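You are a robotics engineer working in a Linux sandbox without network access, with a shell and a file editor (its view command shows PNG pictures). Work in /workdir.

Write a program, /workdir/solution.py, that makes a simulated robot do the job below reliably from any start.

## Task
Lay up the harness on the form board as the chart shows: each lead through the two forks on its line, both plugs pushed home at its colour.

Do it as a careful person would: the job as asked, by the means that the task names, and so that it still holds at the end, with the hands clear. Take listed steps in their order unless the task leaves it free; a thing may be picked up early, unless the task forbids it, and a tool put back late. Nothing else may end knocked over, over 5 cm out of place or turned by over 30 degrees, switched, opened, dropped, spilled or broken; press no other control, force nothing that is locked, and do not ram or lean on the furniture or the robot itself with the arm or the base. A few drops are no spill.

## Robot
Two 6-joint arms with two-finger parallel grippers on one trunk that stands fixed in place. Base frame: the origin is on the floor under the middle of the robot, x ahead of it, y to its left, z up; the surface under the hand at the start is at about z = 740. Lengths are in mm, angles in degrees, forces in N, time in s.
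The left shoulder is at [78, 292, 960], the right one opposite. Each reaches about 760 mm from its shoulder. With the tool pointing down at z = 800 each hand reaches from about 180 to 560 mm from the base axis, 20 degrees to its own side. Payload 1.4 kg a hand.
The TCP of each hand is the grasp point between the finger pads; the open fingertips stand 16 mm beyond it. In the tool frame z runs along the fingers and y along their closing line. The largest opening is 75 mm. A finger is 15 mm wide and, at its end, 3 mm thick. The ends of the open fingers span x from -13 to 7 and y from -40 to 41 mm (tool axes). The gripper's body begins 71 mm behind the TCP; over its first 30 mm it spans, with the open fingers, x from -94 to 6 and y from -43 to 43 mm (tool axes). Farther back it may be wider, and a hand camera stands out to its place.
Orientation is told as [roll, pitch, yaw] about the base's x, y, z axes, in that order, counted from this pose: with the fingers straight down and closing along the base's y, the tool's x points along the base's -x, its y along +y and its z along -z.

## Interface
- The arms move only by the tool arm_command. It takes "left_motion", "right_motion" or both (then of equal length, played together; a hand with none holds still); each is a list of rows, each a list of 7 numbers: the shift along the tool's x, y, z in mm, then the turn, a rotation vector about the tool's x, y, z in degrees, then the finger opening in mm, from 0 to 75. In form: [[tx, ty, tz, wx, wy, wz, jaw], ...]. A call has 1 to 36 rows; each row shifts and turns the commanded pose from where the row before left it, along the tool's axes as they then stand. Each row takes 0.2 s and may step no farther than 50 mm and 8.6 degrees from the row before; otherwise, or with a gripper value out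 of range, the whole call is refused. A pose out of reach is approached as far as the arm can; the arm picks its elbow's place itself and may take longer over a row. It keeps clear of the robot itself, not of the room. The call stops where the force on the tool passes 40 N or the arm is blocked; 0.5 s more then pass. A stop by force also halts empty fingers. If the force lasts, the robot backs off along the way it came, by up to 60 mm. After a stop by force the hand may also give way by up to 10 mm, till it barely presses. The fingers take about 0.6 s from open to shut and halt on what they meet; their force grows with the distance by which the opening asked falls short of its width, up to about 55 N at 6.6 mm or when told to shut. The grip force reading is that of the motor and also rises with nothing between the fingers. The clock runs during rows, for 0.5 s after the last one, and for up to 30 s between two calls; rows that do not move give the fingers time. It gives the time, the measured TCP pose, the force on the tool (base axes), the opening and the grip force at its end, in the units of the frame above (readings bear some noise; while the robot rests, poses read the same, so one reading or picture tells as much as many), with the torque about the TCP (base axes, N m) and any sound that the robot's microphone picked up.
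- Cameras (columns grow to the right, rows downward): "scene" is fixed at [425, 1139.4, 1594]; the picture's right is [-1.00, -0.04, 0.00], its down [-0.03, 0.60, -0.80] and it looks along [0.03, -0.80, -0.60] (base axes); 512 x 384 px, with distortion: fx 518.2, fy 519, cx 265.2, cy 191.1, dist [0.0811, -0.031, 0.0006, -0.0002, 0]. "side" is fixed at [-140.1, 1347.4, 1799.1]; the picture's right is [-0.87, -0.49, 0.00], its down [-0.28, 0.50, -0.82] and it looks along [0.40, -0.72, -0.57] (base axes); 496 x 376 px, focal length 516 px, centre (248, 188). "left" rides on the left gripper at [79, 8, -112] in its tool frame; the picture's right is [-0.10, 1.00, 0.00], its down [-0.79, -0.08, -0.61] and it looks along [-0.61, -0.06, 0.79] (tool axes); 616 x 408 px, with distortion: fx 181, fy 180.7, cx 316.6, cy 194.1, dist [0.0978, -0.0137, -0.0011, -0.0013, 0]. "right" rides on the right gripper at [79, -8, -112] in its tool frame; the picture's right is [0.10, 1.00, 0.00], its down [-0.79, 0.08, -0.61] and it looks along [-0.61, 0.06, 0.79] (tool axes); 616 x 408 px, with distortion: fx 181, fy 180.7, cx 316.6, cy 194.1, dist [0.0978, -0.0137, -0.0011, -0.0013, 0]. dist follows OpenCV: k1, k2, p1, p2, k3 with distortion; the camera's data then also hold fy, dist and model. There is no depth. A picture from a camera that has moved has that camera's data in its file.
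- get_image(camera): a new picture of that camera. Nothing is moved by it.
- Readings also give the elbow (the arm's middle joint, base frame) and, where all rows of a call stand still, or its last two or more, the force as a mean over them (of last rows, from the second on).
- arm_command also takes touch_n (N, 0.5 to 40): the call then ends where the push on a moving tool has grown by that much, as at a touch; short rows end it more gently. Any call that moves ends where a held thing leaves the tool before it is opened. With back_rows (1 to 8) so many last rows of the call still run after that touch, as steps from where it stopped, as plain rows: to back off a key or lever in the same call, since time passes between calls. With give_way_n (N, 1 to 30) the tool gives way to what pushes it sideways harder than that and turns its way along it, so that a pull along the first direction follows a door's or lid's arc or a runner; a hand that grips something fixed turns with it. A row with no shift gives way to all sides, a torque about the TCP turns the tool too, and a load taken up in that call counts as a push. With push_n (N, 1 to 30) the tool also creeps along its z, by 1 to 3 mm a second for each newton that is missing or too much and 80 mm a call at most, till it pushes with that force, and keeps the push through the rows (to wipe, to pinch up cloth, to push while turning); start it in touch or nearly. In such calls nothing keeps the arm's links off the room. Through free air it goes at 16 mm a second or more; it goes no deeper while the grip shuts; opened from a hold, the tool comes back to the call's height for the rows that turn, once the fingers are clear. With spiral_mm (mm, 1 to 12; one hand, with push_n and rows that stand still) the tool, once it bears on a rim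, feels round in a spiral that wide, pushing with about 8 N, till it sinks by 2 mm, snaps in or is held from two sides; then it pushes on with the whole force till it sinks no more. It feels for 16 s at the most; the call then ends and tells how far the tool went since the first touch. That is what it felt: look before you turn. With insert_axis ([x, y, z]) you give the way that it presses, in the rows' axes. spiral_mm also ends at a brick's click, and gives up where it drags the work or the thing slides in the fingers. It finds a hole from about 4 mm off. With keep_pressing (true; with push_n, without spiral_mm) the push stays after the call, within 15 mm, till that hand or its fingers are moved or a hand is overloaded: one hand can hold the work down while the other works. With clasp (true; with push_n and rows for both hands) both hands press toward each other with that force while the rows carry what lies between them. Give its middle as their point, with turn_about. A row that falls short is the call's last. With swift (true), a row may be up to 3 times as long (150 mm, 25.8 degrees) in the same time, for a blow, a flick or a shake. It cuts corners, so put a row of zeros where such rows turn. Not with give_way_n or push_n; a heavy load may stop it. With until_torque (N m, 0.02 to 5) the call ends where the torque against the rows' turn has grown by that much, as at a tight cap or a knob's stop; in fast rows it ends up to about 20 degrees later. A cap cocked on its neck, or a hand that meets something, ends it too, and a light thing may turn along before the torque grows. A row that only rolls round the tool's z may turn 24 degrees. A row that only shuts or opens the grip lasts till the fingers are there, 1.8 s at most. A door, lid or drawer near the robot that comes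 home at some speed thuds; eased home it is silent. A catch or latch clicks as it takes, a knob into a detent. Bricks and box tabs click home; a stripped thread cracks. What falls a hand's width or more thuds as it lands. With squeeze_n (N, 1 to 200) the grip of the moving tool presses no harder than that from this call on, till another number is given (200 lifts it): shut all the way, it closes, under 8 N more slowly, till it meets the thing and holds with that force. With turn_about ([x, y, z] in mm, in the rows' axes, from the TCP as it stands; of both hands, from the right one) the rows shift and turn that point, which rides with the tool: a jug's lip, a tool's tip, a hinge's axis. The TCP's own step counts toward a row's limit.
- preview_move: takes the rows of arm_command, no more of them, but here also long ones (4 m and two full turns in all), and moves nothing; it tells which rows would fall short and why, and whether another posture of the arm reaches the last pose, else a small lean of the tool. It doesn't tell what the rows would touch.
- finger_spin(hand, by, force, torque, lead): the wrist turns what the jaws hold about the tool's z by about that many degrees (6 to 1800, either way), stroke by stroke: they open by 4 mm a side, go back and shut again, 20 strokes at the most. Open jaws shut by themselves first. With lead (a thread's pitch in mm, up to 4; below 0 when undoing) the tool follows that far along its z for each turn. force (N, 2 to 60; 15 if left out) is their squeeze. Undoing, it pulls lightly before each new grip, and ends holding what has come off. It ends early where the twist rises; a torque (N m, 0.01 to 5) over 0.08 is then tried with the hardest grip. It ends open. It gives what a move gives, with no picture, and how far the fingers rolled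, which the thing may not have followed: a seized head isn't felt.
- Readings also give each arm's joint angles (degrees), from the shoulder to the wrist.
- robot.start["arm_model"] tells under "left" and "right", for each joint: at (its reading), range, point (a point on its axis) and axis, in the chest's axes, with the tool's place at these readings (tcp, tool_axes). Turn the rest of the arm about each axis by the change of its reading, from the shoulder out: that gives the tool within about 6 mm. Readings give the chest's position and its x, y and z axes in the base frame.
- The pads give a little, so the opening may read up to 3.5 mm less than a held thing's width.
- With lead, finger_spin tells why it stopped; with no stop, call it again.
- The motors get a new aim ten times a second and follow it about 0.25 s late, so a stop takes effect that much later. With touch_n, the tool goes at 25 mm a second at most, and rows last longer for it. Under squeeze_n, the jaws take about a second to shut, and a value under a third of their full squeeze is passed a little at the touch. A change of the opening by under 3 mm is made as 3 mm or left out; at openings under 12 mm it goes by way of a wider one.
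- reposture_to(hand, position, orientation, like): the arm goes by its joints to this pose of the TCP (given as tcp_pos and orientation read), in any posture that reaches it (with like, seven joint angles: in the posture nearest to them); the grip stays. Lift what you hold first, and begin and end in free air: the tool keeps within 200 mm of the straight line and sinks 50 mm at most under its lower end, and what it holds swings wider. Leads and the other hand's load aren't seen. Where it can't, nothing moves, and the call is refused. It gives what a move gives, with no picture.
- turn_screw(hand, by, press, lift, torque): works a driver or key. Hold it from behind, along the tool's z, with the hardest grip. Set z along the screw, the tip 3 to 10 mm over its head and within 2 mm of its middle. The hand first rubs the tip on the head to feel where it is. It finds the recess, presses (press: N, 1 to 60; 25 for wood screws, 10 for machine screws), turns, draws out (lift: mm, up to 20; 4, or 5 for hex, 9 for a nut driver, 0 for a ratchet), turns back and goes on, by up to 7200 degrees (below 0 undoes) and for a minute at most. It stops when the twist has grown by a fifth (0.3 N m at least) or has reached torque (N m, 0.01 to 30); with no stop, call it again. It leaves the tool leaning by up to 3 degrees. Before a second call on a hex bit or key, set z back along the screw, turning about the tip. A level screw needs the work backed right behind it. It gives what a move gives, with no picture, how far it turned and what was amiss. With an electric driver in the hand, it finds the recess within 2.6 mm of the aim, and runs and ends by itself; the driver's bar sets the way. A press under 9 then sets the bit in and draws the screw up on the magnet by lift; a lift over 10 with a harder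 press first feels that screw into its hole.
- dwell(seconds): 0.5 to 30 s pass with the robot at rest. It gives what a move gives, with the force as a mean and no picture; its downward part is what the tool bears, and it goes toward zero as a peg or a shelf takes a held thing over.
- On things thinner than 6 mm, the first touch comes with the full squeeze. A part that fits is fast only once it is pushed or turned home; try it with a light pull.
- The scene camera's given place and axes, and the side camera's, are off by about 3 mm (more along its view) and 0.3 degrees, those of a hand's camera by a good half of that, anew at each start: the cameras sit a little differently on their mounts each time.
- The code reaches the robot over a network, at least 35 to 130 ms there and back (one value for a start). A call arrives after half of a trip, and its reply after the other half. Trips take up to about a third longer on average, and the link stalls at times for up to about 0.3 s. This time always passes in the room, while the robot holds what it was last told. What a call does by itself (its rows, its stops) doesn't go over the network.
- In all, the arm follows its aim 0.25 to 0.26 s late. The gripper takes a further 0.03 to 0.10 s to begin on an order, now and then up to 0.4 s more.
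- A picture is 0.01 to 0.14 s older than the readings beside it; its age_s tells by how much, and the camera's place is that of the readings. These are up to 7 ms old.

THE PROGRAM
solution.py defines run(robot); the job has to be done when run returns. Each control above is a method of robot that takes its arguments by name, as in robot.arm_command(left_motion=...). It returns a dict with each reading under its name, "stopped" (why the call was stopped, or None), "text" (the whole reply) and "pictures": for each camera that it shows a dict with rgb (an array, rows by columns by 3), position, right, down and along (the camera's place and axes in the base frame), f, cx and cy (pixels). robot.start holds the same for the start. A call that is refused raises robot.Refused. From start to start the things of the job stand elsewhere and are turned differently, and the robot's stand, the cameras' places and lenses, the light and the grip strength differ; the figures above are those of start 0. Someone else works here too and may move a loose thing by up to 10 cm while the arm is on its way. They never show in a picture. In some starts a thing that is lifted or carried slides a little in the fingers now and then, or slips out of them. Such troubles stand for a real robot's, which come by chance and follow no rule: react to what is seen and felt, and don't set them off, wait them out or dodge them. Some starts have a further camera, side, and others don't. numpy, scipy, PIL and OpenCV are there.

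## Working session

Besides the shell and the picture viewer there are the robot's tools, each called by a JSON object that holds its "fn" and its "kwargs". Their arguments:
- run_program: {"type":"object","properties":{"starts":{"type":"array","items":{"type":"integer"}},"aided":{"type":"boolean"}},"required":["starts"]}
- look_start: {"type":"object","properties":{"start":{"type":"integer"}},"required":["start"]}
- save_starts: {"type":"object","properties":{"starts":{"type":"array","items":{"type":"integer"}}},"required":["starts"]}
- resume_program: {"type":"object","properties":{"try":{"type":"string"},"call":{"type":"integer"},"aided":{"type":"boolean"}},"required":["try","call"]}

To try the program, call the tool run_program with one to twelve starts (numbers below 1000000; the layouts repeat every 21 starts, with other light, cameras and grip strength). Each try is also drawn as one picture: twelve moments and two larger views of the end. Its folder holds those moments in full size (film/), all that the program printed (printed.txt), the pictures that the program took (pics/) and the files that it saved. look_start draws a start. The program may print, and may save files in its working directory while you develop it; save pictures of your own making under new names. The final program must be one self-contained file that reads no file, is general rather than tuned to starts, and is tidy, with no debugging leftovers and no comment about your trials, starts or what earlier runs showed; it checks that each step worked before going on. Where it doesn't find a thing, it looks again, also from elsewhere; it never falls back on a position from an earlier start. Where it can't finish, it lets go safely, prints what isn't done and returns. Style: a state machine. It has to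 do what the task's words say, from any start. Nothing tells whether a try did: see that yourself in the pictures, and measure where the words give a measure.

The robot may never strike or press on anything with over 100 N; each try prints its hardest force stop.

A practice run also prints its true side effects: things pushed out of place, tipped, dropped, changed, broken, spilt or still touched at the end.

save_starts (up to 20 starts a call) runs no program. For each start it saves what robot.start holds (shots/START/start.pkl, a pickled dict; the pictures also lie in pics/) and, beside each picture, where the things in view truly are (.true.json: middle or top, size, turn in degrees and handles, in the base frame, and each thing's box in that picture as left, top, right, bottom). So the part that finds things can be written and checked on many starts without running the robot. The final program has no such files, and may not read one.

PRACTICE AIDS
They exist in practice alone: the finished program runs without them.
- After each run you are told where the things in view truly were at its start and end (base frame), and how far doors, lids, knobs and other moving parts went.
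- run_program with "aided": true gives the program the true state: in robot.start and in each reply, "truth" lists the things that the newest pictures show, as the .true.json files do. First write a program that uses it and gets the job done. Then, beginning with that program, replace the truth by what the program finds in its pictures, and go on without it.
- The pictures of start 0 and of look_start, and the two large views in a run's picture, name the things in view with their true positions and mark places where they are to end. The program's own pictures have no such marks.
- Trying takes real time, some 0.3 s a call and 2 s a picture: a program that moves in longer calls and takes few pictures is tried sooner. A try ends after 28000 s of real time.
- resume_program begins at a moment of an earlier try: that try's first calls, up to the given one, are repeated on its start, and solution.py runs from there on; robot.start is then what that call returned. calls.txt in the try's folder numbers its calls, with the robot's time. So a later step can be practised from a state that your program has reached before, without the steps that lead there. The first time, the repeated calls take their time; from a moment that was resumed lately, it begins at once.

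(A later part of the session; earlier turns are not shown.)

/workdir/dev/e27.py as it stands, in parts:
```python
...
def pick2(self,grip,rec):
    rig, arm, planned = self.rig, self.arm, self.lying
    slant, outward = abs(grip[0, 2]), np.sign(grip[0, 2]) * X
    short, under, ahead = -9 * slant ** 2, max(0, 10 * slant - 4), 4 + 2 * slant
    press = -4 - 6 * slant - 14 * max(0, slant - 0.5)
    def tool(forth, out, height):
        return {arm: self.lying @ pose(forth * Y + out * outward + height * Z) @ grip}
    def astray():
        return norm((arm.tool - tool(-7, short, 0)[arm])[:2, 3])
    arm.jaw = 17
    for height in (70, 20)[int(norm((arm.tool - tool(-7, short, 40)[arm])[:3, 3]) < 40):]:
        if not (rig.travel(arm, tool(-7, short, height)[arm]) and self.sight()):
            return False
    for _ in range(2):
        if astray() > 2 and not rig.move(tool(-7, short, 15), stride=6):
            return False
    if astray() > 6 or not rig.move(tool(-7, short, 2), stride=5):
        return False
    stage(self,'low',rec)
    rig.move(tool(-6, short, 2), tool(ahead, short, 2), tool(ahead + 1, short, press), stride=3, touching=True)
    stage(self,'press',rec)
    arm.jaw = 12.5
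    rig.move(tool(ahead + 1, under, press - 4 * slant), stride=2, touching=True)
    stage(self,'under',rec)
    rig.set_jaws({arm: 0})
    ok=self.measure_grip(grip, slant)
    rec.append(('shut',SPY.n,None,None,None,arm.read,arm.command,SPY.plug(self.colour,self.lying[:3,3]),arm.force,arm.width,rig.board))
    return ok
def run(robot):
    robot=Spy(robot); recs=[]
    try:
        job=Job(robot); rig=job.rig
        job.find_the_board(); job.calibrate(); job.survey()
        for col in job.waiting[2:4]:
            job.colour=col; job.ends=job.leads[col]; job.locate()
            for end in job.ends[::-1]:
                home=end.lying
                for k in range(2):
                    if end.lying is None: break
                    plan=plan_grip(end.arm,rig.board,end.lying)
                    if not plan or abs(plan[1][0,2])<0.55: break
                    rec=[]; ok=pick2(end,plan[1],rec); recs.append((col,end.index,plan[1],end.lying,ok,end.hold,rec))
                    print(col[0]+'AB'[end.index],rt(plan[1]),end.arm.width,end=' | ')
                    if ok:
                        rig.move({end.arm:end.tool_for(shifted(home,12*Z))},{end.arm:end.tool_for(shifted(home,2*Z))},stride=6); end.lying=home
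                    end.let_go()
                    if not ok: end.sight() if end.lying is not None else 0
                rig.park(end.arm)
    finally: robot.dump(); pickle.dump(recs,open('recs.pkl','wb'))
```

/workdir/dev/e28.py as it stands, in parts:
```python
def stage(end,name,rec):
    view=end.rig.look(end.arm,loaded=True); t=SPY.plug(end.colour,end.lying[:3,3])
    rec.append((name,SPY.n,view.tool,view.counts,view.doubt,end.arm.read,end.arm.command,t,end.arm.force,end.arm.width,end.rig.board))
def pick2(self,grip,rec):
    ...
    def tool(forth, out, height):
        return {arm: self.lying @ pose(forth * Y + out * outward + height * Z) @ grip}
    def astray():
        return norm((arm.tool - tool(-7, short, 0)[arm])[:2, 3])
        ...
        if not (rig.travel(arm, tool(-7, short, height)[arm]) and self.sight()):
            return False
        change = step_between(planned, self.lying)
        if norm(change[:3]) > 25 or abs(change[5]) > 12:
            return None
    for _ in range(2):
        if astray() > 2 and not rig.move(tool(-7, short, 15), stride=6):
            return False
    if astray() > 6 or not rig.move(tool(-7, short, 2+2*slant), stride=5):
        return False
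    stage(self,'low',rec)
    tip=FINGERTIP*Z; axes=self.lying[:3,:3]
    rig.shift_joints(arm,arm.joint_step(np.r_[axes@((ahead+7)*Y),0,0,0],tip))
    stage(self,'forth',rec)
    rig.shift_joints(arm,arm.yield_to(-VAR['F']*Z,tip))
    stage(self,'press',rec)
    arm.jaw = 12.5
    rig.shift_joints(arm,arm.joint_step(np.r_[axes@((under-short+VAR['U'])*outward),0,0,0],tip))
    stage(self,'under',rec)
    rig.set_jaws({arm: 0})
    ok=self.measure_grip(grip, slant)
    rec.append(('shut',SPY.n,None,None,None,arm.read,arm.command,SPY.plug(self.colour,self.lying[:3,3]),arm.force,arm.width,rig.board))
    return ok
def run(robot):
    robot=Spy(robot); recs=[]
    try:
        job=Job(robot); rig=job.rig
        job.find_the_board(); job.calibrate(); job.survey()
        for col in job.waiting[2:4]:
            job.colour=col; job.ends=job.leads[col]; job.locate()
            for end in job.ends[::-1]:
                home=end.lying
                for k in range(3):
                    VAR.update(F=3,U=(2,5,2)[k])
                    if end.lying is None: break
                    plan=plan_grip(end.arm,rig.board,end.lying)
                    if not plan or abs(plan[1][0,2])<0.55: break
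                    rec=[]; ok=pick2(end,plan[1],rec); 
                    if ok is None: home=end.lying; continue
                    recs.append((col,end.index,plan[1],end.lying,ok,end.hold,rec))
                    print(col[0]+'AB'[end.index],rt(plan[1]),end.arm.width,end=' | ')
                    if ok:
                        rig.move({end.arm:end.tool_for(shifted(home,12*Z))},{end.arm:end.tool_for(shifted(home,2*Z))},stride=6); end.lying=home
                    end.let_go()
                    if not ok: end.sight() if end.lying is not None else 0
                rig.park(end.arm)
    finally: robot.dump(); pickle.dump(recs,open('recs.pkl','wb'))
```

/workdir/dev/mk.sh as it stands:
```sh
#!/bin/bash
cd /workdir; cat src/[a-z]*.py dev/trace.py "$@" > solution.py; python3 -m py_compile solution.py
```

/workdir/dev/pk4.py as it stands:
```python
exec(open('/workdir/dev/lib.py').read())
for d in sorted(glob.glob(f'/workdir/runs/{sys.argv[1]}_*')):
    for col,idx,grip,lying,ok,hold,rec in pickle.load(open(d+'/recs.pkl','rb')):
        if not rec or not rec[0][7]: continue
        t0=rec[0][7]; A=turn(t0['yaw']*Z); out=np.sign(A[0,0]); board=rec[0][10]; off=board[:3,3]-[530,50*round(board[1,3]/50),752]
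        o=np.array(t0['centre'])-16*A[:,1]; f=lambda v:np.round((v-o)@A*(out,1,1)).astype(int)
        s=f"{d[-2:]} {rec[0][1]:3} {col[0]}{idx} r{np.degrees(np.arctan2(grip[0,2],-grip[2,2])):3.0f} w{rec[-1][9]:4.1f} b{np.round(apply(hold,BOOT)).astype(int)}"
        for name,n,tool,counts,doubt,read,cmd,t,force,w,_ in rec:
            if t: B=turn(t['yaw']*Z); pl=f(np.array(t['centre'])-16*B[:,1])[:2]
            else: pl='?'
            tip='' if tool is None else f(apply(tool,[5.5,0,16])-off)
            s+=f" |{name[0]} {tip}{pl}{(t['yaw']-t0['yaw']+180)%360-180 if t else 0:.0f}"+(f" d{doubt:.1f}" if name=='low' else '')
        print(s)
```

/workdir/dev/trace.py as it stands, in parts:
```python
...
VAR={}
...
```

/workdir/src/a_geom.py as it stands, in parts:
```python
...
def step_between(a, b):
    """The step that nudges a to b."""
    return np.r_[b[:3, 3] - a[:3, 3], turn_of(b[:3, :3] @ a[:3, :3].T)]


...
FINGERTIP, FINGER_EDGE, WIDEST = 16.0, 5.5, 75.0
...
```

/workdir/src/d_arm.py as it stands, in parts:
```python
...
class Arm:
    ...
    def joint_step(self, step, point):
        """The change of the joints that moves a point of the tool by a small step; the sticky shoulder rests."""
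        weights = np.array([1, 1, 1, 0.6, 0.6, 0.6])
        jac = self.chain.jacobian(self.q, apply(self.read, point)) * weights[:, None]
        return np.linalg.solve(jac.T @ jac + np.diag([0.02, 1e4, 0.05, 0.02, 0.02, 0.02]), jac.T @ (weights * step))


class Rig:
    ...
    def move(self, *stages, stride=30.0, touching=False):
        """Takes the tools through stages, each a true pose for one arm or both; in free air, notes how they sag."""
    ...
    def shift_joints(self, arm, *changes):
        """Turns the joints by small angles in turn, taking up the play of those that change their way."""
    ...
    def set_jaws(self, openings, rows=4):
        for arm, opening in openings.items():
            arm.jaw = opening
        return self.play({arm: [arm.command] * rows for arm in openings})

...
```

{"fn": "run_program", "kwargs": {"starts": [2,6,7,10,13,16,17], "aided": true}}

```text
start 2: the program ran to its end; ended at 107 s after 103 calls; force stops 0; side effects: none; picture: runs/039_start2/film.png
truly, at the start (base frame, mm): red lead middle [374.0, 177.0, 743.0]; red plug middle [395.0, 421.0, 747.0], turned -5.0 degrees; red plug middle [353.0, -67.0, 747.0], turned 175.0 degrees; blue lead middle [719.0, -2.0, 743.0]; blue plug middle [671.0, 300.0, 747.0], turned 9.0 degrees; blue plug middle [749.0, -307.0, 747.0], turned -172.0 degrees; yellow lead middle [700.0, 225.0, 743.0]; yellow plug middle [688.0, 521.0, 747.0], turned 1.0 degrees; yellow plug middle [699.0, -71.0, 747.0], turned -179.0 degrees; green lead middle [401.0, -130.0, 743.0]; green plug middle [398.0, 106.0, 747.0], turned 1.0 degrees; green plug middle [404.0, -365.0, 747.0], turned -179.0 degrees
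truly, at the end (base frame, mm): red lead middle [374.0, 177.0, 743.0]; red plug middle [395.0, 421.0, 747.0], turned -5.0 degrees; red plug middle [353.0, -67.0, 747.0], turned 175.0 degrees; blue lead middle [717.0, -15.0, 743.0]; blue plug middle [673.0, 288.0, 747.0], turned 11.0 degrees; blue plug middle [794.0, -304.0, 747.0], turned -139.0 degrees; yellow lead middle [700.0, 225.0, 743.0]; yellow plug middle [688.0, 521.0, 747.0], turned 1.0 degrees; yellow plug middle [699.0, -71.0, 747.0], turned 180.0 degrees; green lead middle [401.0, -130.0, 743.0]; green plug middle [398.0, 106.0, 747.0], turned 1.0 degrees; green plug middle [404.0, -365.0, 747.0], turned -179.0 degrees
bB -40/0 0.0 | bB -45/0 0.0 | bB -50/0 0.0 | yB -40/-10 16.0 | real 182

start 6: the program ran to its end; ended at 145 s after 142 calls; force stops 0; side effects: none; picture: runs/039_start6/film.png
truly, at the start (base frame, mm): red lead middle [355.0, 114.0, 743.0]; red plug middle [351.0, 359.0, 747.0], turned 1.0 degrees; red plug middle [359.0, -131.0, 747.0], turned -179.0 degrees; blue lead middle [703.0, -48.0, 743.0]; blue plug middle [729.0, 258.0, 747.0], turned -5.0 degrees; blue plug middle [678.0, -354.0, 747.0], turned 175.0 degrees; yellow lead middle [745.0, 137.0, 743.0]; yellow plug middle [740.0, 434.0, 747.0], turned 1.0 degrees; yellow plug middle [749.0, -160.0, 747.0], turned -179.0 degrees; green lead middle [387.0, -196.0, 743.0]; green plug middle [395.0, 39.0, 747.0], turned -2.0 degrees; green plug middle [380.0, -431.0, 747.0], turned 178.0 degrees
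truly, at the end (base frame, mm): red lead middle [355.0, 114.0, 743.0]; red plug middle [351.0, 359.0, 747.0], turned 1.0 degrees; red plug middle [359.0, -131.0, 747.0], turned -179.0 degrees; blue lead middle [706.0, -43.0, 743.0]; blue plug middle [729.0, 264.0, 747.0], turned 0.0 degrees; blue plug middle [678.0, -349.0, 747.0], turned 175.0 degrees; yellow lead middle [762.0, 133.0, 743.0]; yellow plug middle [753.0, 430.0, 747.0], turned 5.0 degrees; yellow plug middle [789.0, -162.0, 747.0], turned -168.0 degrees; green lead middle [387.0, -196.0, 743.0]; green plug middle [395.0, 39.0, 747.0], turned -2.0 degrees; green plug middle [380.0, -431.0, 747.0], turned 178.0 degrees
bA 40/0 0.0 | bA 40/0 0.0 | bA 40/0 5.3 | yB -55/0 0.0 | yB -60/0 0.0 | yA 45/0 0.0 | real 248

start 7: the program ran to its end; ended at 188 s after 199 calls; force stops 1, the hardest at 40 N; side effects: none; picture: runs/039_start7/film.png
truly, at the start (base frame, mm): red lead middle [383.0, 303.0, 743.0]; red plug middle [414.0, 546.0, 747.0], turned -7.0 degrees; red plug middle [352.0, 60.0, 747.0], turned 173.0 degrees; blue lead middle [747.0, -28.0, 743.0]; blue plug middle [714.0, 277.0, 747.0], turned 3.0 degrees; blue plug middle [769.0, -333.0, 747.0], turned -175.0 degrees; yellow lead middle [726.0, 192.0, 744.0]; yellow plug middle [769.0, 482.0, 747.0], turned 0.0 degrees; yellow plug middle [696.0, -94.0, 747.0], turned -165.0 degrees; green lead middle [377.0, -171.0, 743.0]; green plug middle [392.0, 64.0, 747.0], turned -4.0 degrees; green plug middle [362.0, -405.0, 747.0], turned 176.0 degrees
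truly, at the end (base frame, mm): red lead middle [383.0, 303.0, 743.0]; red plug middle [414.0, 546.0, 747.0], turned -7.0 degrees; red plug middle [352.0, 60.0, 747.0], turned 173.0 degrees; blue lead middle [750.0, -33.0, 743.0]; blue plug middle [715.0, 272.0, 747.0], turned 1.0 degrees; blue plug middle [807.0, -334.0, 747.0], turned -167.0 degrees; yellow lead middle [726.0, 193.0, 744.0]; yellow plug middle [770.0, 483.0, 747.0], turned 1.0 degrees; yellow plug middle [703.0, -96.0, 747.0], turned -165.0 degrees; green lead middle [377.0, -171.0, 743.0]; green plug middle [392.0, 64.0, 747.0], turned -4.0 degrees; green plug middle [362.0, -405.0, 747.0], turned 176.0 degrees
yB -40/0 6.0 | yB -40/0 0.0 | bB -45/0 0.0 | bB -50/0 0.0 | bA 40/0 6.0 | bA 40/0 7.0 | bA 40/0 6.5 | real 320

start 10: the program ran to its end; ended at 264 s after 239 calls; force stops 0; side effects: none; picture: runs/039_start10/film.png
truly, at the start (base frame, mm): red lead middle [363.0, 188.0, 743.0]; red plug middle [352.0, 432.0, 747.0], turned 2.0 degrees; red plug middle [373.0, -57.0, 747.0], turned -178.0 degrees; blue lead middle [725.0, -45.0, 743.0]; blue plug middle [721.0, 263.0, 747.0], turned 1.0 degrees; blue plug middle [729.0, -352.0, 747.0], turned -179.0 degrees; yellow lead middle [698.0, 155.0, 743.0]; yellow plug middle [708.0, 452.0, 747.0], turned -2.0 degrees; yellow plug middle [689.0, -142.0, 747.0], turned 178.0 degrees; green lead middle [404.0, -172.0, 743.0]; green plug middle [386.0, 62.0, 747.0], turned 4.0 degrees; green plug middle [422.0, -407.0, 747.0], turned -176.0 degrees
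truly, at the end (base frame, mm): red lead middle [363.0, 188.0, 743.0]; red plug middle [352.0, 432.0, 747.0], turned 2.0 degrees; red plug middle [373.0, -57.0, 747.0], turned -178.0 degrees; blue lead middle [726.0, -42.0, 743.0]; blue plug middle [722.0, 265.0, 747.0], turned 1.0 degrees; blue plug middle [728.0, -350.0, 747.0], turned -180.0 degrees; yellow lead middle [696.0, 154.0, 743.0]; yellow plug middle [706.0, 450.0, 747.0], turned 1.0 degrees; yellow plug middle [675.0, -143.0, 747.0], turned 175.0 degrees; green lead middle [404.0, -172.0, 743.0]; green plug middle [386.0, 62.0, 747.0], turned 4.0 degrees; green plug middle [422.0, -407.0, 747.0], turned -176.0 degrees
bB -40/0 7.0 | bB -40/0 5.5 | bB -40/0 6.1 | bA 35/0 6.7 | bA 40/0 6.7 | bA 40/0 7.0 | yB -40/0 5.2 | yB -40/0 4.9 | yB -40/0 5.8 | yA 35/0 6.7 | yA 35/0 5.8 | yA 35/0 6.4 | real 435

start 13: the program ran to its end; ended at 155 s after 151 calls; force stops 0; side effects: none; picture: runs/039_start13/film.png
truly, at the start (base frame, mm): red lead middle [384.0, 209.0, 743.0]; red plug middle [402.0, 454.0, 747.0], turned -4.0 degrees; red plug middle [365.0, -35.0, 747.0], turned 176.0 degrees; blue lead middle [745.0, -48.0, 743.0]; blue plug middle [758.0, 259.0, 747.0], turned -2.0 degrees; blue plug middle [732.0, -355.0, 747.0], turned 178.0 degrees; yellow lead middle [671.0, 187.0, 743.0]; yellow plug middle [618.0, 479.0, 747.0], turned 10.0 degrees; yellow plug middle [724.0, -106.0, 747.0], turned -170.0 degrees; green lead middle [404.0, -180.0, 743.0]; green plug middle [398.0, 55.0, 747.0], turned 2.0 degrees; green plug middle [411.0, -415.0, 747.0], turned -178.0 degrees
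truly, at the end (base frame, mm): red lead middle [384.0, 209.0, 743.0]; red plug middle [402.0, 454.0, 747.0], turned -4.0 degrees; red plug middle [365.0, -35.0, 747.0], turned 176.0 degrees; blue lead middle [753.0, -32.0, 743.0]; blue plug middle [755.0, 275.0, 747.0], turned 6.0 degrees; blue plug middle [749.0, -339.0, 747.0], turned -179.0 degrees; yellow lead middle [672.0, 184.0, 743.0]; yellow plug middle [618.0, 476.0, 747.0], turned 10.0 degrees; yellow plug middle [722.0, -109.0, 747.0], turned -172.0 degrees; green lead middle [404.0, -180.0, 743.0]; green plug middle [398.0, 55.0, 747.0], turned 2.0 degrees; green plug middle [411.0, -415.0, 747.0], turned -178.0 degrees
bB -45/0 0.0 | bA 50/0 2.4 | bA 50/0 4.4 | bA 50/0 2.4 | yB -50/-10 5.6 | yB -50/-10 5.2 | yB -50/-10 5.6 | real 257

start 16: the program ran to its end; ended at 205 s after 183 calls; force stops 0; side effects: none; picture: runs/039_start16/film.png
truly, at the start (base frame, mm): red lead middle [374.0, 106.0, 743.0]; red plug middle [399.0, 350.0, 747.0], turned -5.0 degrees; red plug middle [355.0, -138.0, 747.0], turned 176.0 degrees; blue lead middle [702.0, -36.0, 743.0]; blue plug middle [728.0, 271.0, 747.0], turned -5.0 degrees; blue plug middle [677.0, -342.0, 747.0], turned 175.0 degrees; yellow lead middle [745.0, 142.0, 743.0]; yellow plug middle [757.0, 439.0, 747.0], turned -2.0 degrees; yellow plug middle [734.0, -155.0, 747.0], turned 178.0 degrees; green lead middle [394.0, -198.0, 743.0]; green plug middle [387.0, 37.0, 747.0], turned 0.0 degrees; green plug middle [404.0, -433.0, 747.0], turned -177.0 degrees
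truly, at the end (base frame, mm): red lead middle [374.0, 106.0, 743.0]; red plug middle [399.0, 350.0, 747.0], turned -5.0 degrees; red plug middle [355.0, -138.0, 747.0], turned 176.0 degrees; blue lead middle [702.0, -37.0, 743.0]; blue plug middle [728.0, 269.0, 747.0], turned 0.0 degrees; blue plug middle [677.0, -343.0, 747.0], turned 176.0 degrees; yellow lead middle [752.0, 140.0, 743.0]; yellow plug middle [759.0, 436.0, 747.0], turned -8.0 degrees; yellow plug middle [770.0, -156.0, 747.0], turned -174.0 degrees; green lead middle [394.0, -198.0, 743.0]; green plug middle [387.0, 37.0, 747.0], turned 0.0 degrees; green plug middle [404.0, -433.0, 747.0], turned -177.0 degrees
bA 40/0 7.0 | bA 40/0 5.9 | bA 40/0 5.9 | yB -45/0 16.7 | yB -50/0 0.0 | yB -55/0 0.0 | yA 40/0 5.1 | yA 40/0 7.0 | yA 40/0 7.0 | real 323

start 17: the program ran to its end; ended at 223 s after 215 calls; force stops 0; side effects: none; picture: runs/039_start17/film.png
truly, at the start (base frame, mm): red lead middle [353.0, 167.0, 743.0]; red plug middle [357.0, 412.0, 747.0], turned -1.0 degrees; red plug middle [349.0, -78.0, 747.0], turned 179.0 degrees; blue lead middle [757.0, -38.0, 743.0]; blue plug middle [795.0, 267.0, 747.0], turned -7.0 degrees; blue plug middle [719.0, -343.0, 747.0], turned 173.0 degrees; yellow lead middle [705.0, 202.0, 743.0]; yellow plug middle [696.0, 499.0, 747.0], turned 2.0 degrees; yellow plug middle [714.0, -95.0, 747.0], turned -178.0 degrees; green lead middle [391.0, -127.0, 743.0]; green plug middle [386.0, 109.0, 747.0], turned 1.0 degrees; green plug middle [396.0, -362.0, 747.0], turned -179.0 degrees
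truly, at the end (base frame, mm): red lead middle [353.0, 167.0, 743.0]; red plug middle [357.0, 412.0, 747.0], turned -1.0 degrees; red plug middle [349.0, -78.0, 747.0], turned 179.0 degrees; blue lead middle [758.0, -39.0, 743.0]; blue plug middle [792.0, 267.0, 747.0], turned -5.0 degrees; blue plug middle [718.0, -343.0, 747.0], turned 171.0 degrees; yellow lead middle [708.0, 200.0, 743.0]; yellow plug middle [697.0, 497.0, 747.0], turned 0.0 degrees; yellow plug middle [734.0, -96.0, 747.0], turned -172.0 degrees; green lead middle [391.0, -127.0, 743.0]; green plug middle [386.0, 109.0, 747.0], turned 1.0 degrees; green plug middle [396.0, -362.0, 747.0], turned -179.0 degrees
bB -40/0 0.0 | bB -40/0 0.0 | bB -40/0 6.1 | bA 55/0 5.6 | bA 55/0 5.4 | bA 55/0 4.9 | yB -45/-10 6.5 | yB -50/0 0.0 | yA 35/0 6.6 | yA 35/0 6.6 | yA 35/0 6.8 | real 374
```

```bash
cd /workdir; python3 dev/pk4.py 039 | sed 's/\[ */[/g; s/  */ /g'
```

```text
10 33 b1 r-40 w 7.0 b[3 0 13] |l [2 -6 3][0 0]0 d1.6 |f [1 3 2][0 4]-2 |p [1 2 2][0 4]-2 |u [3 2 1][0 4]-2 |s [2 4]-1
10 49 b1 r-40 w 5.5 b[7 0 12] |l [5 -8 11][0 0]0 d1.5 |f [2 -2 5][0 0]0 |p [1 -3 2][0 0]0 |u [3 -4 1][0 0]0 |s [2 -1]1
10 65 b1 r-40 w 6.1 b[6 1 13] |l [3 -7 4][0 0]0 d1.5 |f [3 -2 3][0 0]0 |p [2 -2 2][0 0]0 |u [3 -3 1][0 0]0 |s [2 -1]0
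10 85 b0 r 35 w 6.7 b[2 -1 14] |l [0 -5 1][0 0]0 d0.2 |f [2 3 1][1 2]-1 |p [2 3 0][1 2]0 |u [2 2 -1][2 2]0 |s [3 2]2
10 102 b0 r 40 w 6.7 b[2 -1 15] |l [2 -10 7][0 0]0 d0.3 |f [1 2 7][-1 1]-2 |p [-2 1 1][0 1]-1 |u [0 5 -2][-1 1]-2 |s [2 0]-2
10 118 b0 r 40 w 7.0 b[2 -1 16] |l [-1 -6 2][0 0]0 d1.5 |f [1 4 2][0 0]-1 |p [0 2 1][0 0]-1 |u [0 5 -2][0 0]-1 |s [2 0]0
10 142 y1 r-40 w 5.2 b[6 1 14] |l [-1 -5 0][0 0]0 d0.2 |f [-2 -5 0][0 0]0 |p [-3 -4 0][0 0]0 |u [-1 -5 -1][-1 0]0 |s [0 0]-2
10 158 y1 r-40 w 4.9 b[7 1 14] |l [2 -7 0][0 0]0 d0.2 |f [1 -7 0][0 0]0 |p [0 -6 0][0 0]0 |u [-1 -6 -1][0 0]0 |s [0 -1]0
10 175 y1 r-40 w 5.8 b[5 1 14] |l [3 -8 8][0 0]0 d0.2 |f [-1 -3 3][0 0]0 |p [-3 -2 0][0 0]0 |u [1 -4 -1][0 0]0 |s [0 -1]0
10 194 y0 r 35 w 6.7 b[2 -1 14] |l [-2 -7 5][0 0]0 d1.7 |f [-3 3 3][1 3]0 |p [-2 3 2][0 3]0 |u [0 3 2][0 3]-1 |s [2 3]-1
10 210 y0 r 35 w 5.8 b[4 0 14] |l [-2 -8 5][0 0]0 d1.6 |f [-2 0 1][0 0]0 |p [-1 1 2][0 0]0 |u [-1 0 0][0 0]-1 |s [1 1]-1
10 226 y0 r 35 w 6.4 b[3 -1 14] |l [0 -8 6][0 0]0 d1.6 |f [-2 1 2][0 0]0 |p [-3 2 1][0 0]0 |u [0 1 0][0 0]0 |s [0 0]1
13 32 b1 r-45 w 0.0 b[2 -2 25] |l [-2 -6 2][0 0]0 d1.9 |f [0 2 3][0 0]0 |p [-1 2 3][0 0]0 |u [6 3 4][10 0]0 |s [17 -1]4
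13 54 b0 r 50 w 2.4 b[11 1 16] |l [-2 -12 2][0 0]0 d2.3 |f [-1 -10 1][0 0]0 |p [0 -10 3][0 0]0 |u [2 -13 1][0 0]0 |s [1 7]-1
13 69 b0 r 50 w 4.4 b[7 -1 14] |l [-1 -12 1][0 0]0 d2.3 |f [0 -3 2][0 0]0 |p [0 -4 3][0 0]0 |u [6 -9 1][0 0]0 |s [2 0]1
13 84 b0 r 50 w 2.4 b[10 1 14] |l [-1 -12 1][0 0]0 d2.2 |f [0 -8 1][0 0]0 |p [0 -9 3][0 0]0 |u [3 -11 2][0 0]0 |s [2 9]3
13 107 y1 r-50 w 5.6 b[4 0 16] |l [-1 -9 4][0 0]0 d1.2 |f [1 0 4][1 0]1 |p [1 0 4][1 0]1 |u [2 -2 2][2 0]1 |s [4 0]1
13 123 y1 r-50 w 5.2 b[5 0 16] |l [0 -10 7][0 0]0 d1.1 |f [0 -2 3][0 0]0 |p [-1 -1 4][0 0]0 |u [2 -4 2][0 -1]0 |s [3 -1]1
13 138 y1 r-50 w 5.6 b[4 0 16] |l [1 -10 5][0 0]0 d1.2 |f [1 -1 3][0 1]0 |p [1 -1 4][0 1]0 |u [2 -2 2][0 1]0 |s [2 0]1
16 33 b0 r 40 w 7.0 b[2 -1 15] |l [2 -6 3][0 0]0 d0.3 |f [3 4 2][1 4]0 |p [2 4 1][1 4]0 |u [3 3 0][2 4]0 |s [4 3]0
16 49 b0 r 40 w 5.9 b[5 -1 15] |l [-1 -9 1][0 0]0 d0.2 |f [1 -2 1][0 0]0 |p [1 -2 1][0 0]0 |u [1 -3 0][0 0]0 |s [3 0]0
16 65 b0 r 40 w 5.9 b[4 -1 16] |l [2 -7 4][0 0]0 d1.5 |f [2 -1 2][0 0]0 |p [1 2 -1][0 0]0 |u [1 2 -2][0 0]0 |s [1 0]-1
16 100 y1 r-50 w 0.0 b[5 -8 12] |l [-4 -6 4][0 0]0 d1.5 |f [-4 -3 3][0 0]0 |p [-4 -4 4][0 0]0 |u [-1 -6 3][0 0]0 |s [6 0]3
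16 117 y1 r-55 w 0.0 b[1 -1 11] |l [-5 -3 18][0 0]0 d1.8 |f [-5 7 15][0 3]3 |p [-9 7 4][0 3]2 |u [1 11 5][6 4]2 |s [13 3]-2
16 139 y0 r 40 w 5.1 b[7 -1 14] |l [-1 -7 3][0 0]0 d1.9 |f [0 -4 2][0 0]0 |p [1 -4 4][0 0]0 |u [2 -3 3][0 0]0 |s [1 0]0
16 156 y0 r 40 w 7.0 b[2 -1 14] |l [3 -4 15][0 0]0 d1.7 |f [1 4 7][1 2]-1 |p [-1 4 3][1 2]-1 |u [2 1 2][0 2]-1 |s [1 2]0
16 171 y0 r 40 w 7.0 b[2 -1 15] |l [-5 -5 1][0 0]0 d1.6 |f [-3 2 1][0 0]0 |p [-2 2 3][0 0]0 |u [1 2 2][1 0]-1 |s [2 0]-2
17 31 b1 r-40 w 0.0 b[5 0 17] |l [1 -7 7][0 0]0 d1.8 |f [-1 2 2][0 1]0 |p [-2 1 2][0 1]0 |u [4 1 1][4 1]-1 |s [7 0]0
17 46 b1 r-40 w 0.0 b[4 2 17] |l [2 -8 6][0 0]0 d1.7 |f [0 0 4][0 0]0 |p [-2 0 1][0 0]0 |u [6 0 1][7 -1]0 |s [9 0]3
17 62 b1 r-40 w 6.1 b[5 0 14] |l [-4 -7 0][0 0]0 d1.6 |f [-1 3 3][1 2]-2 |p [-1 2 2][1 2]-2 |u [3 1 1][1 2]-2 |s [1 2]-2
17 80 b0 r 55 w 5.6 b[5 0 15] |l [0 -8 8][0 0]0 d2.4 |f [-2 2 6][0 0]-1 |p [-1 2 6][0 0]-1 |u [5 -2 5][1 0]-1 |s [1 1]-1
17 97 b0 r 55 w 5.4 b[4 -1 17] |l [-4 -8 4][0 0]0 d2.4 |f [-2 0 4][0 0]0 |p [-1 1 6][0 0]0 |u [2 -1 5][0 0]0 |s [1 0]0
17 113 b0 r 55 w 4.9 b[7 -1 14] |l [-2 -8 4][0 0]0 d2.4 |f [-1 -2 4][0 0]0 |p [0 -2 5][0 0]0 |u [5 -4 4][0 0]0 |s [0 0]1
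17 137 y1 r-45 w 6.5 b[3 0 18] |l [1 -11 7][0 0]0 d0.2 |f [0 -1 3][1 1]0 |p [0 0 1][1 1]0 |u [1 -1 0][1 1]1 |s [2 1]2
17 153 y1 r-50 w 0.0 b[3 -10 15] |l [-1 -7 7][0 0]0 d0.2 |f [-4 -2 3][0 0]0 |p [-4 -2 3][0 0]-1 |u [-2 -5 1][0 0]-1 |s [9 3]4
17 171 y0 r 35 w 6.6 b[3 0 14] |l [-3 -7 2][0 0]0 d0.5 |f [-3 3 2][0 1]-1 |p [-3 4 2][0 1]-1 |u [-2 3 1][-1 1]-1 |s [0 1]1
17 187 y0 r 35 w 6.6 b[3 0 13] |l [-3 -7 1][0 0]0 d0.5 |f [-3 3 3][0 1]0 |p [-3 4 2][0 1]0 |u [-1 2 1][0 1]0 |s [2 1]0
17 203 y0 r 35 w 6.8 b[3 0 13] |l [-3 -7 2][0 0]0 d0.5 |f [-2 2 1][0 0]0 |p [-3 4 1][0 1]0 |u [-1 3 1][0 1]-1 |s [0 2]-2
t2 33 b1 r-40 w 0.0 b[5 -10 14] |l [2 -8 5][0 0]0 d1.6 |f [3 2 4][1 1]0 |p [4 2 4][1 1]0 |u [6 2 6][2 2]1 |s [9 2]2
t2 51 b1 r-45 w 0.0 b[2 7 19] |l [-4 -6 3][0 0]0 d1.8 |f [-1 6 6][1 4]1 |p [-2 6 4][1 4]1 |u [8 7 5][6 7]7 |s [8 6]10
t2 69 b1 r-50 w 0.0 b[2 -10 8] |l [-5 -7 3][0 0]0 d2.1 |f [-3 5 8][-1 3]1 |p [-5 6 4][-1 3]1 |u [-2 14 6][2 4]2 |s [8 3]10
t6 32 b0 r 40 w 0.0 b[3 -4 19] |l [-2 -7 5][0 0]0 d1.7 |f [-1 4 5][1 3]-3 |p [-1 4 3][1 3]-3 |u [6 4 6][4 5]-5 |s [8 5]-6
t6 48 b0 r 40 w 0.0 b[0 1 18] |l [-3 -5 6][0 0]0 d0.4 |f [-2 8 6][0 0]0 |p [-3 8 4][0 0]1 |u [6 7 7][10 1]1 |s [20 0]1
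t6 65 b0 r 40 w 5.3 b[7 -1 15] |l [-4 -5 3][0 0]0 d1.6 |f [-4 -3 1][0 0]0 |p [-3 -3 2][0 0]0 |u [0 -4 2][0 0]0 |s [0 0]1
t6 94 y1 r-55 w 0.0 b[1 -2 11] |l [-6 -6 7][0 0]0 d1.9 |f [-6 3 7][0 0]0 |p [-7 3 6][0 0]0 |u [2 4 5][7 0]0 |s [15 0]4
t6 110 y1 r-60 w 0.0 b[3 -13 17] |l [-2 -4 16][0 0]0 d1.9 |f [-2 6 15][1 5]1 |p [-6 7 5][1 5]1 |u [5 10 4][10 6]2 |s [16 6]4
t6 130 y0 r 45 w 0.0 b[5 2 16] |l [-3 -7 6][0 0]0 d1.9 |f [-3 1 7][0 1]-1 |p [-4 0 5][0 1]-2 |u [2 0 3][5 1]-1 |s [9 2]-3
t7 50 y1 r-40 w 6.0 b[5 1 15] |l [0 -5 6][0 0]0 d0.2 |f [-3 -1 2][0 0]0 |p [-4 -1 1][0 0]0 |u [-1 -3 0][-1 0]0 |s [1 0]0
t7 71 y1 r-40 w 0.0 b[5 -11 15] |l [-5 -5 0][0 0]0 d0.2 |f [-6 -3 0][0 0]0 |p [-6 -3 0][0 0]0 |u [-1 -4 0][3 0]-1 |s [6 2]2
t7 107 b1 r-45 w 0.0 b[5 -11 17] |l [2 -3 13][0 0]0 d2.1 |f [0 8 6][1 5]3 |p [-1 7 4][1 4]3 |u [9 9 6][7 6]5 |s [16 7]5
t7 126 b1 r-50 w 0.0 b[4 -10 18] |l [-4 -4 3][0 0]0 d1.9 |f [-3 6 6][1 4]5 |p [-2 6 4][1 3]4 |u [6 9 6][12 5]-1 |s [18 4]2
t7 151 b0 r 40 w 6.0 b[3 -1 16] |l [1 -8 9][0 0]0 d1.5 |f [1 0 7][0 0]0 |p [-2 1 2][0 0]0 |u [1 -1 1][0 0]0 |s [0 0]0
t7 171 b0 r 40 w 7.0 b[2 -1 15] |l [-2 -9 0][0 0]0 d0.9 |f [0 1 1][0 0]-1 |p [-1 0 -2][0 0]-1 |u [1 -1 -3][-1 0]-2 |s [2 0]-2
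t7 187 b0 r 40 w 6.5 b[2 -1 16] |l [2 -8 6][0 0]0 d1.0 |f [2 0 6][0 0]0 |p [-2 0 1][0 0]0 |u [0 -1 -4][0 0]0 |s [1 -1]0
```

```bash
cd /workdir; python3 - <<'EOF'
s=open('dev/e28.py').read()
a=s.index("    if astray() > 6 or"); b=s.index("    rig.set_jaws({arm: 0})")
s=s[:a]+'''    if astray() > 6 or not rig.move(tool(-7, short, 2), stride=5):
        return False
    stage(self,'low',rec)
    tip=FINGERTIP*Z; axes=self.lying[:3,:3]
    arm.jaw = 12.5
    gap=step_between(arm.tool,tool(VAR['A'],0,0)[arm])[:3]@axes
    rig.shift_joints(arm,arm.joint_step(np.r_[axes@(gap[0],0,2),0,0,0],tip),arm.joint_step(np.r_[axes@(0,gap[1],0),0,0,0],tip))
    stage(self,'forth',rec)
    rig.move(tool(ahead, 0, press), stride=3, touching=True)
    stage(self,'press',rec)
    rig.move(tool(ahead, under, press - 4 * slant), stride=2, touching=True)
    stage(self,'under',rec)
'''+s[b:]
s=s.replace("VAR.update(F=3,U=(2,5,2)[k])","VAR.update(A=6)").replace("for k in range(3):\n                    VAR","for k in range(2):\n                    VAR")
open('dev/e29.py','w').write(s)
EOF
bash dev/mk.sh dev/e29.py
```

```text
(no output)
```

{"fn": "run_program", "kwargs": {"starts": [2,6,7,10,13,16,17], "aided": true}}

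```text
start 2: the program ran to its end; ended at 156 s after 138 calls; force stops 0; side effects: none; picture: runs/040_start2/film.png
truly, at the start (base frame, mm): red lead middle [374.0, 177.0, 743.0]; red plug middle [395.0, 421.0, 747.0], turned -5.0 degrees; red plug middle [353.0, -67.0, 747.0], turned 175.0 degrees; blue lead middle [719.0, -2.0, 743.0]; blue plug middle [671.0, 300.0, 747.0], turned 9.0 degrees; blue plug middle [749.0, -307.0, 747.0], turned -172.0 degrees; yellow lead middle [700.0, 225.0, 743.0]; yellow plug middle [688.0, 521.0, 747.0], turned 1.0 degrees; yellow plug middle [699.0, -71.0, 747.0], turned -179.0 degrees; green lead middle [401.0, -130.0, 743.0]; green plug middle [398.0, 106.0, 747.0], turned 1.0 degrees; green plug middle [404.0, -365.0, 747.0], turned -179.0 degrees
truly, at the end (base frame, mm): red lead middle [374.0, 177.0, 743.0]; red plug middle [395.0, 421.0, 747.0], turned -5.0 degrees; red plug middle [353.0, -67.0, 747.0], turned 175.0 degrees; blue lead middle [720.0, -4.0, 744.0]; blue plug middle [671.0, 299.0, 747.0], turned 12.0 degrees; blue plug middle [750.0, -309.0, 747.0], turned -177.0 degrees; yellow lead middle [700.0, 225.0, 743.0]; yellow plug middle [684.0, 521.0, 747.0], turned 1.0 degrees; yellow plug middle [697.0, -72.0, 747.0], turned 176.0 degrees; green lead middle [401.0, -130.0, 743.0]; green plug middle [398.0, 106.0, 747.0], turned 1.0 degrees; green plug middle [404.0, -365.0, 747.0], turned -179.0 degrees
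bB -40/0 7.0 | bB -40/0 7.0 | yB -45/-10 5.0 | yB -45/-10 5.6 | yA 35/0 7.0 | yA 35/0 7.0 | real 318

start 6: the program ran to its end; ended at 155 s after 133 calls; force stops 0; side effects: none; picture: runs/040_start6/film.png
truly, at the start (base frame, mm): red lead middle [355.0, 114.0, 743.0]; red plug middle [351.0, 359.0, 747.0], turned 1.0 degrees; red plug middle [359.0, -131.0, 747.0], turned -179.0 degrees; blue lead middle [703.0, -48.0, 743.0]; blue plug middle [729.0, 258.0, 747.0], turned -5.0 degrees; blue plug middle [678.0, -354.0, 747.0], turned 175.0 degrees; yellow lead middle [745.0, 137.0, 743.0]; yellow plug middle [740.0, 434.0, 747.0], turned 1.0 degrees; yellow plug middle [749.0, -160.0, 747.0], turned -179.0 degrees; green lead middle [387.0, -196.0, 743.0]; green plug middle [395.0, 39.0, 747.0], turned -2.0 degrees; green plug middle [380.0, -431.0, 747.0], turned 178.0 degrees
truly, at the end (base frame, mm): red lead middle [355.0, 114.0, 743.0]; red plug middle [351.0, 359.0, 747.0], turned 1.0 degrees; red plug middle [359.0, -131.0, 747.0], turned -179.0 degrees; blue lead middle [707.0, -40.0, 743.0]; blue plug middle [731.0, 266.0, 747.0], turned 0.0 degrees; blue plug middle [679.0, -346.0, 747.0], turned 175.0 degrees; yellow lead middle [748.0, 143.0, 743.0]; yellow plug middle [743.0, 440.0, 747.0], turned 0.0 degrees; yellow plug middle [754.0, -155.0, 747.0], turned -179.0 degrees; green lead middle [387.0, -196.0, 743.0]; green plug middle [395.0, 39.0, 747.0], turned -2.0 degrees; green plug middle [380.0, -431.0, 747.0], turned 178.0 degrees
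bA 40/0 7.2 | bA 40/0 7.2 | yB -55/0 6.5 | yB -55/0 6.8 | yA 40/0 7.2 | yA 40/0 7.2 | real 300

start 7: the program ran to its end; ended at 161 s after 136 calls; force stops 0; side effects: none; picture: runs/040_start7/film.png
truly, at the start (base frame, mm): red lead middle [383.0, 303.0, 743.0]; red plug middle [414.0, 546.0, 747.0], turned -7.0 degrees; red plug middle [352.0, 60.0, 747.0], turned 173.0 degrees; blue lead middle [747.0, -28.0, 743.0]; blue plug middle [714.0, 277.0, 747.0], turned 3.0 degrees; blue plug middle [769.0, -333.0, 747.0], turned -175.0 degrees; yellow lead middle [726.0, 192.0, 744.0]; yellow plug middle [769.0, 482.0, 747.0], turned 0.0 degrees; yellow plug middle [696.0, -94.0, 747.0], turned -165.0 degrees; green lead middle [377.0, -171.0, 743.0]; green plug middle [392.0, 64.0, 747.0], turned -4.0 degrees; green plug middle [362.0, -405.0, 747.0], turned 176.0 degrees
truly, at the end (base frame, mm): red lead middle [383.0, 303.0, 743.0]; red plug middle [414.0, 546.0, 747.0], turned -7.0 degrees; red plug middle [352.0, 60.0, 747.0], turned 173.0 degrees; blue lead middle [748.0, -34.0, 743.0]; blue plug middle [714.0, 271.0, 747.0], turned 9.0 degrees; blue plug middle [784.0, -339.0, 747.0], turned -172.0 degrees; yellow lead middle [727.0, 193.0, 744.0]; yellow plug middle [769.0, 483.0, 747.0], turned 1.0 degrees; yellow plug middle [691.0, -96.0, 747.0], turned -169.0 degrees; green lead middle [377.0, -171.0, 743.0]; green plug middle [392.0, 64.0, 747.0], turned -4.0 degrees; green plug middle [362.0, -405.0, 747.0], turned 176.0 degrees
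yB -40/0 6.0 | bB -45/0 7.2 | bB -45/0 0.0 | bA 40/0 6.5 | real 278

start 10: the program ran to its end; ended at 204 s after 174 calls; force stops 0; side effects: none; picture: runs/040_start10/film.png
truly, at the start (base frame, mm): red lead middle [363.0, 188.0, 743.0]; red plug middle [352.0, 432.0, 747.0], turned 2.0 degrees; red plug middle [373.0, -57.0, 747.0], turned -178.0 degrees; blue lead middle [725.0, -45.0, 743.0]; blue plug middle [721.0, 263.0, 747.0], turned 1.0 degrees; blue plug middle [729.0, -352.0, 747.0], turned -179.0 degrees; yellow lead middle [698.0, 155.0, 743.0]; yellow plug middle [708.0, 452.0, 747.0], turned -2.0 degrees; yellow plug middle [689.0, -142.0, 747.0], turned 178.0 degrees; green lead middle [404.0, -172.0, 743.0]; green plug middle [386.0, 62.0, 747.0], turned 4.0 degrees; green plug middle [422.0, -407.0, 747.0], turned -176.0 degrees
truly, at the end (base frame, mm): red lead middle [363.0, 188.0, 743.0]; red plug middle [352.0, 432.0, 747.0], turned 2.0 degrees; red plug middle [373.0, -57.0, 747.0], turned -178.0 degrees; blue lead middle [731.0, -45.0, 743.0]; blue plug middle [719.0, 262.0, 747.0], turned 0.0 degrees; blue plug middle [759.0, -351.0, 747.0], turned -172.0 degrees; yellow lead middle [699.0, 155.0, 743.0]; yellow plug middle [709.0, 451.0, 747.0], turned 3.0 degrees; yellow plug middle [685.0, -142.0, 747.0], turned 178.0 degrees; green lead middle [404.0, -172.0, 743.0]; green plug middle [386.0, 62.0, 747.0], turned 4.0 degrees; green plug middle [422.0, -407.0, 747.0], turned -176.0 degrees
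bB -40/0 0.0 | bB -40/0 0.0 | bA 35/0 4.6 | bA 35/0 6.4 | yB -40/0 5.5 | yB -40/0 5.8 | yA 35/0 7.0 | yA 35/0 6.7 | real 370

start 13: the program ran to its end; ended at 158 s after 137 calls; force stops 1, the hardest at 40 N; side effects: none; picture: runs/040_start13/film.png
truly, at the start (base frame, mm): red lead middle [384.0, 209.0, 743.0]; red plug middle [402.0, 454.0, 747.0], turned -4.0 degrees; red plug middle [365.0, -35.0, 747.0], turned 176.0 degrees; blue lead middle [745.0, -48.0, 743.0]; blue plug middle [758.0, 259.0, 747.0], turned -2.0 degrees; blue plug middle [732.0, -355.0, 747.0], turned 178.0 degrees; yellow lead middle [671.0, 187.0, 743.0]; yellow plug middle [618.0, 479.0, 747.0], turned 10.0 degrees; yellow plug middle [724.0, -106.0, 747.0], turned -170.0 degrees; green lead middle [404.0, -180.0, 743.0]; green plug middle [398.0, 55.0, 747.0], turned 2.0 degrees; green plug middle [411.0, -415.0, 747.0], turned -178.0 degrees
truly, at the end (base frame, mm): red lead middle [384.0, 209.0, 743.0]; red plug middle [402.0, 454.0, 747.0], turned -4.0 degrees; red plug middle [365.0, -35.0, 747.0], turned 176.0 degrees; blue lead middle [749.0, -43.0, 743.0]; blue plug middle [758.0, 264.0, 747.0], turned 3.0 degrees; blue plug middle [735.0, -350.0, 747.0], turned 178.0 degrees; yellow lead middle [673.0, 183.0, 743.0]; yellow plug middle [618.0, 475.0, 747.0], turned 10.0 degrees; yellow plug middle [724.0, -110.0, 747.0], turned -173.0 degrees; green lead middle [404.0, -180.0, 743.0]; green plug middle [398.0, 55.0, 747.0], turned 2.0 degrees; green plug middle [411.0, -415.0, 747.0], turned -178.0 degrees
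bB -45/0 0.0 | bB -45/0 7.2 | bA 50/0 6.8 | bA 50/0 6.8 | yB -50/-10 6.4 | yB -50/-10 6.4 | real 296

start 16: the program ran to its end; ended at 161 s after 129 calls; force stops 0; side effects: none; picture: runs/040_start16/film.png
truly, at the start (base frame, mm): red lead middle [374.0, 106.0, 743.0]; red plug middle [399.0, 350.0, 747.0], turned -5.0 degrees; red plug middle [355.0, -138.0, 747.0], turned 176.0 degrees; blue lead middle [702.0, -36.0, 743.0]; blue plug middle [728.0, 271.0, 747.0], turned -5.0 degrees; blue plug middle [677.0, -342.0, 747.0], turned 175.0 degrees; yellow lead middle [745.0, 142.0, 743.0]; yellow plug middle [757.0, 439.0, 747.0], turned -2.0 degrees; yellow plug middle [734.0, -155.0, 747.0], turned 178.0 degrees; green lead middle [394.0, -198.0, 743.0]; green plug middle [387.0, 37.0, 747.0], turned 0.0 degrees; green plug middle [404.0, -433.0, 747.0], turned -177.0 degrees
truly, at the end (base frame, mm): red lead middle [374.0, 106.0, 743.0]; red plug middle [399.0, 350.0, 747.0], turned -5.0 degrees; red plug middle [355.0, -138.0, 747.0], turned 176.0 degrees; blue lead middle [706.0, -29.0, 743.0]; blue plug middle [727.0, 278.0, 747.0], turned 0.0 degrees; blue plug middle [677.0, -335.0, 747.0], turned 176.0 degrees; yellow lead middle [741.0, 142.0, 743.0]; yellow plug middle [753.0, 438.0, 747.0], turned -7.0 degrees; yellow plug middle [729.0, -155.0, 747.0], turned 177.0 degrees; green lead middle [394.0, -198.0, 743.0]; green plug middle [387.0, 37.0, 747.0], turned 0.0 degrees; green plug middle [404.0, -433.0, 747.0], turned -177.0 degrees
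bA 40/0 7.0 | bA 40/0 7.0 | yB -45/0 16.9 | yB -50/0 6.4 | yA 40/0 7.3 | yA 40/0 7.0 | real 299

start 17: the program ran to its end; ended at 201 s after 169 calls; force stops 0; side effects: none; picture: runs/040_start17/film.png
truly, at the start (base frame, mm): red lead middle [353.0, 167.0, 743.0]; red plug middle [357.0, 412.0, 747.0], turned -1.0 degrees; red plug middle [349.0, -78.0, 747.0], turned 179.0 degrees; blue lead middle [757.0, -38.0, 743.0]; blue plug middle [795.0, 267.0, 747.0], turned -7.0 degrees; blue plug middle [719.0, -343.0, 747.0], turned 173.0 degrees; yellow lead middle [705.0, 202.0, 743.0]; yellow plug middle [696.0, 499.0, 747.0], turned 2.0 degrees; yellow plug middle [714.0, -95.0, 747.0], turned -178.0 degrees; green lead middle [391.0, -127.0, 743.0]; green plug middle [386.0, 109.0, 747.0], turned 1.0 degrees; green plug middle [396.0, -362.0, 747.0], turned -179.0 degrees
truly, at the end (base frame, mm): red lead middle [353.0, 167.0, 743.0]; red plug middle [357.0, 412.0, 747.0], turned -1.0 degrees; red plug middle [349.0, -78.0, 747.0], turned 179.0 degrees; blue lead middle [759.0, -38.0, 743.0]; blue plug middle [794.0, 268.0, 747.0], turned -7.0 degrees; blue plug middle [719.0, -342.0, 747.0], turned 172.0 degrees; yellow lead middle [707.0, 203.0, 743.0]; yellow plug middle [697.0, 500.0, 747.0], turned 0.0 degrees; yellow plug middle [712.0, -94.0, 747.0], turned 179.0 degrees; green lead middle [391.0, -127.0, 743.0]; green plug middle [386.0, 109.0, 747.0], turned 1.0 degrees; green plug middle [396.0, -362.0, 747.0], turned -179.0 degrees
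bB -40/0 6.5 | bB -40/0 7.1 | bA 55/0 5.1 | bA 55/0 7.0 | yB -45/-10 6.3 | yB -45/-10 6.1 | yA 35/0 7.0 | yA 35/0 7.0 | real 353
```

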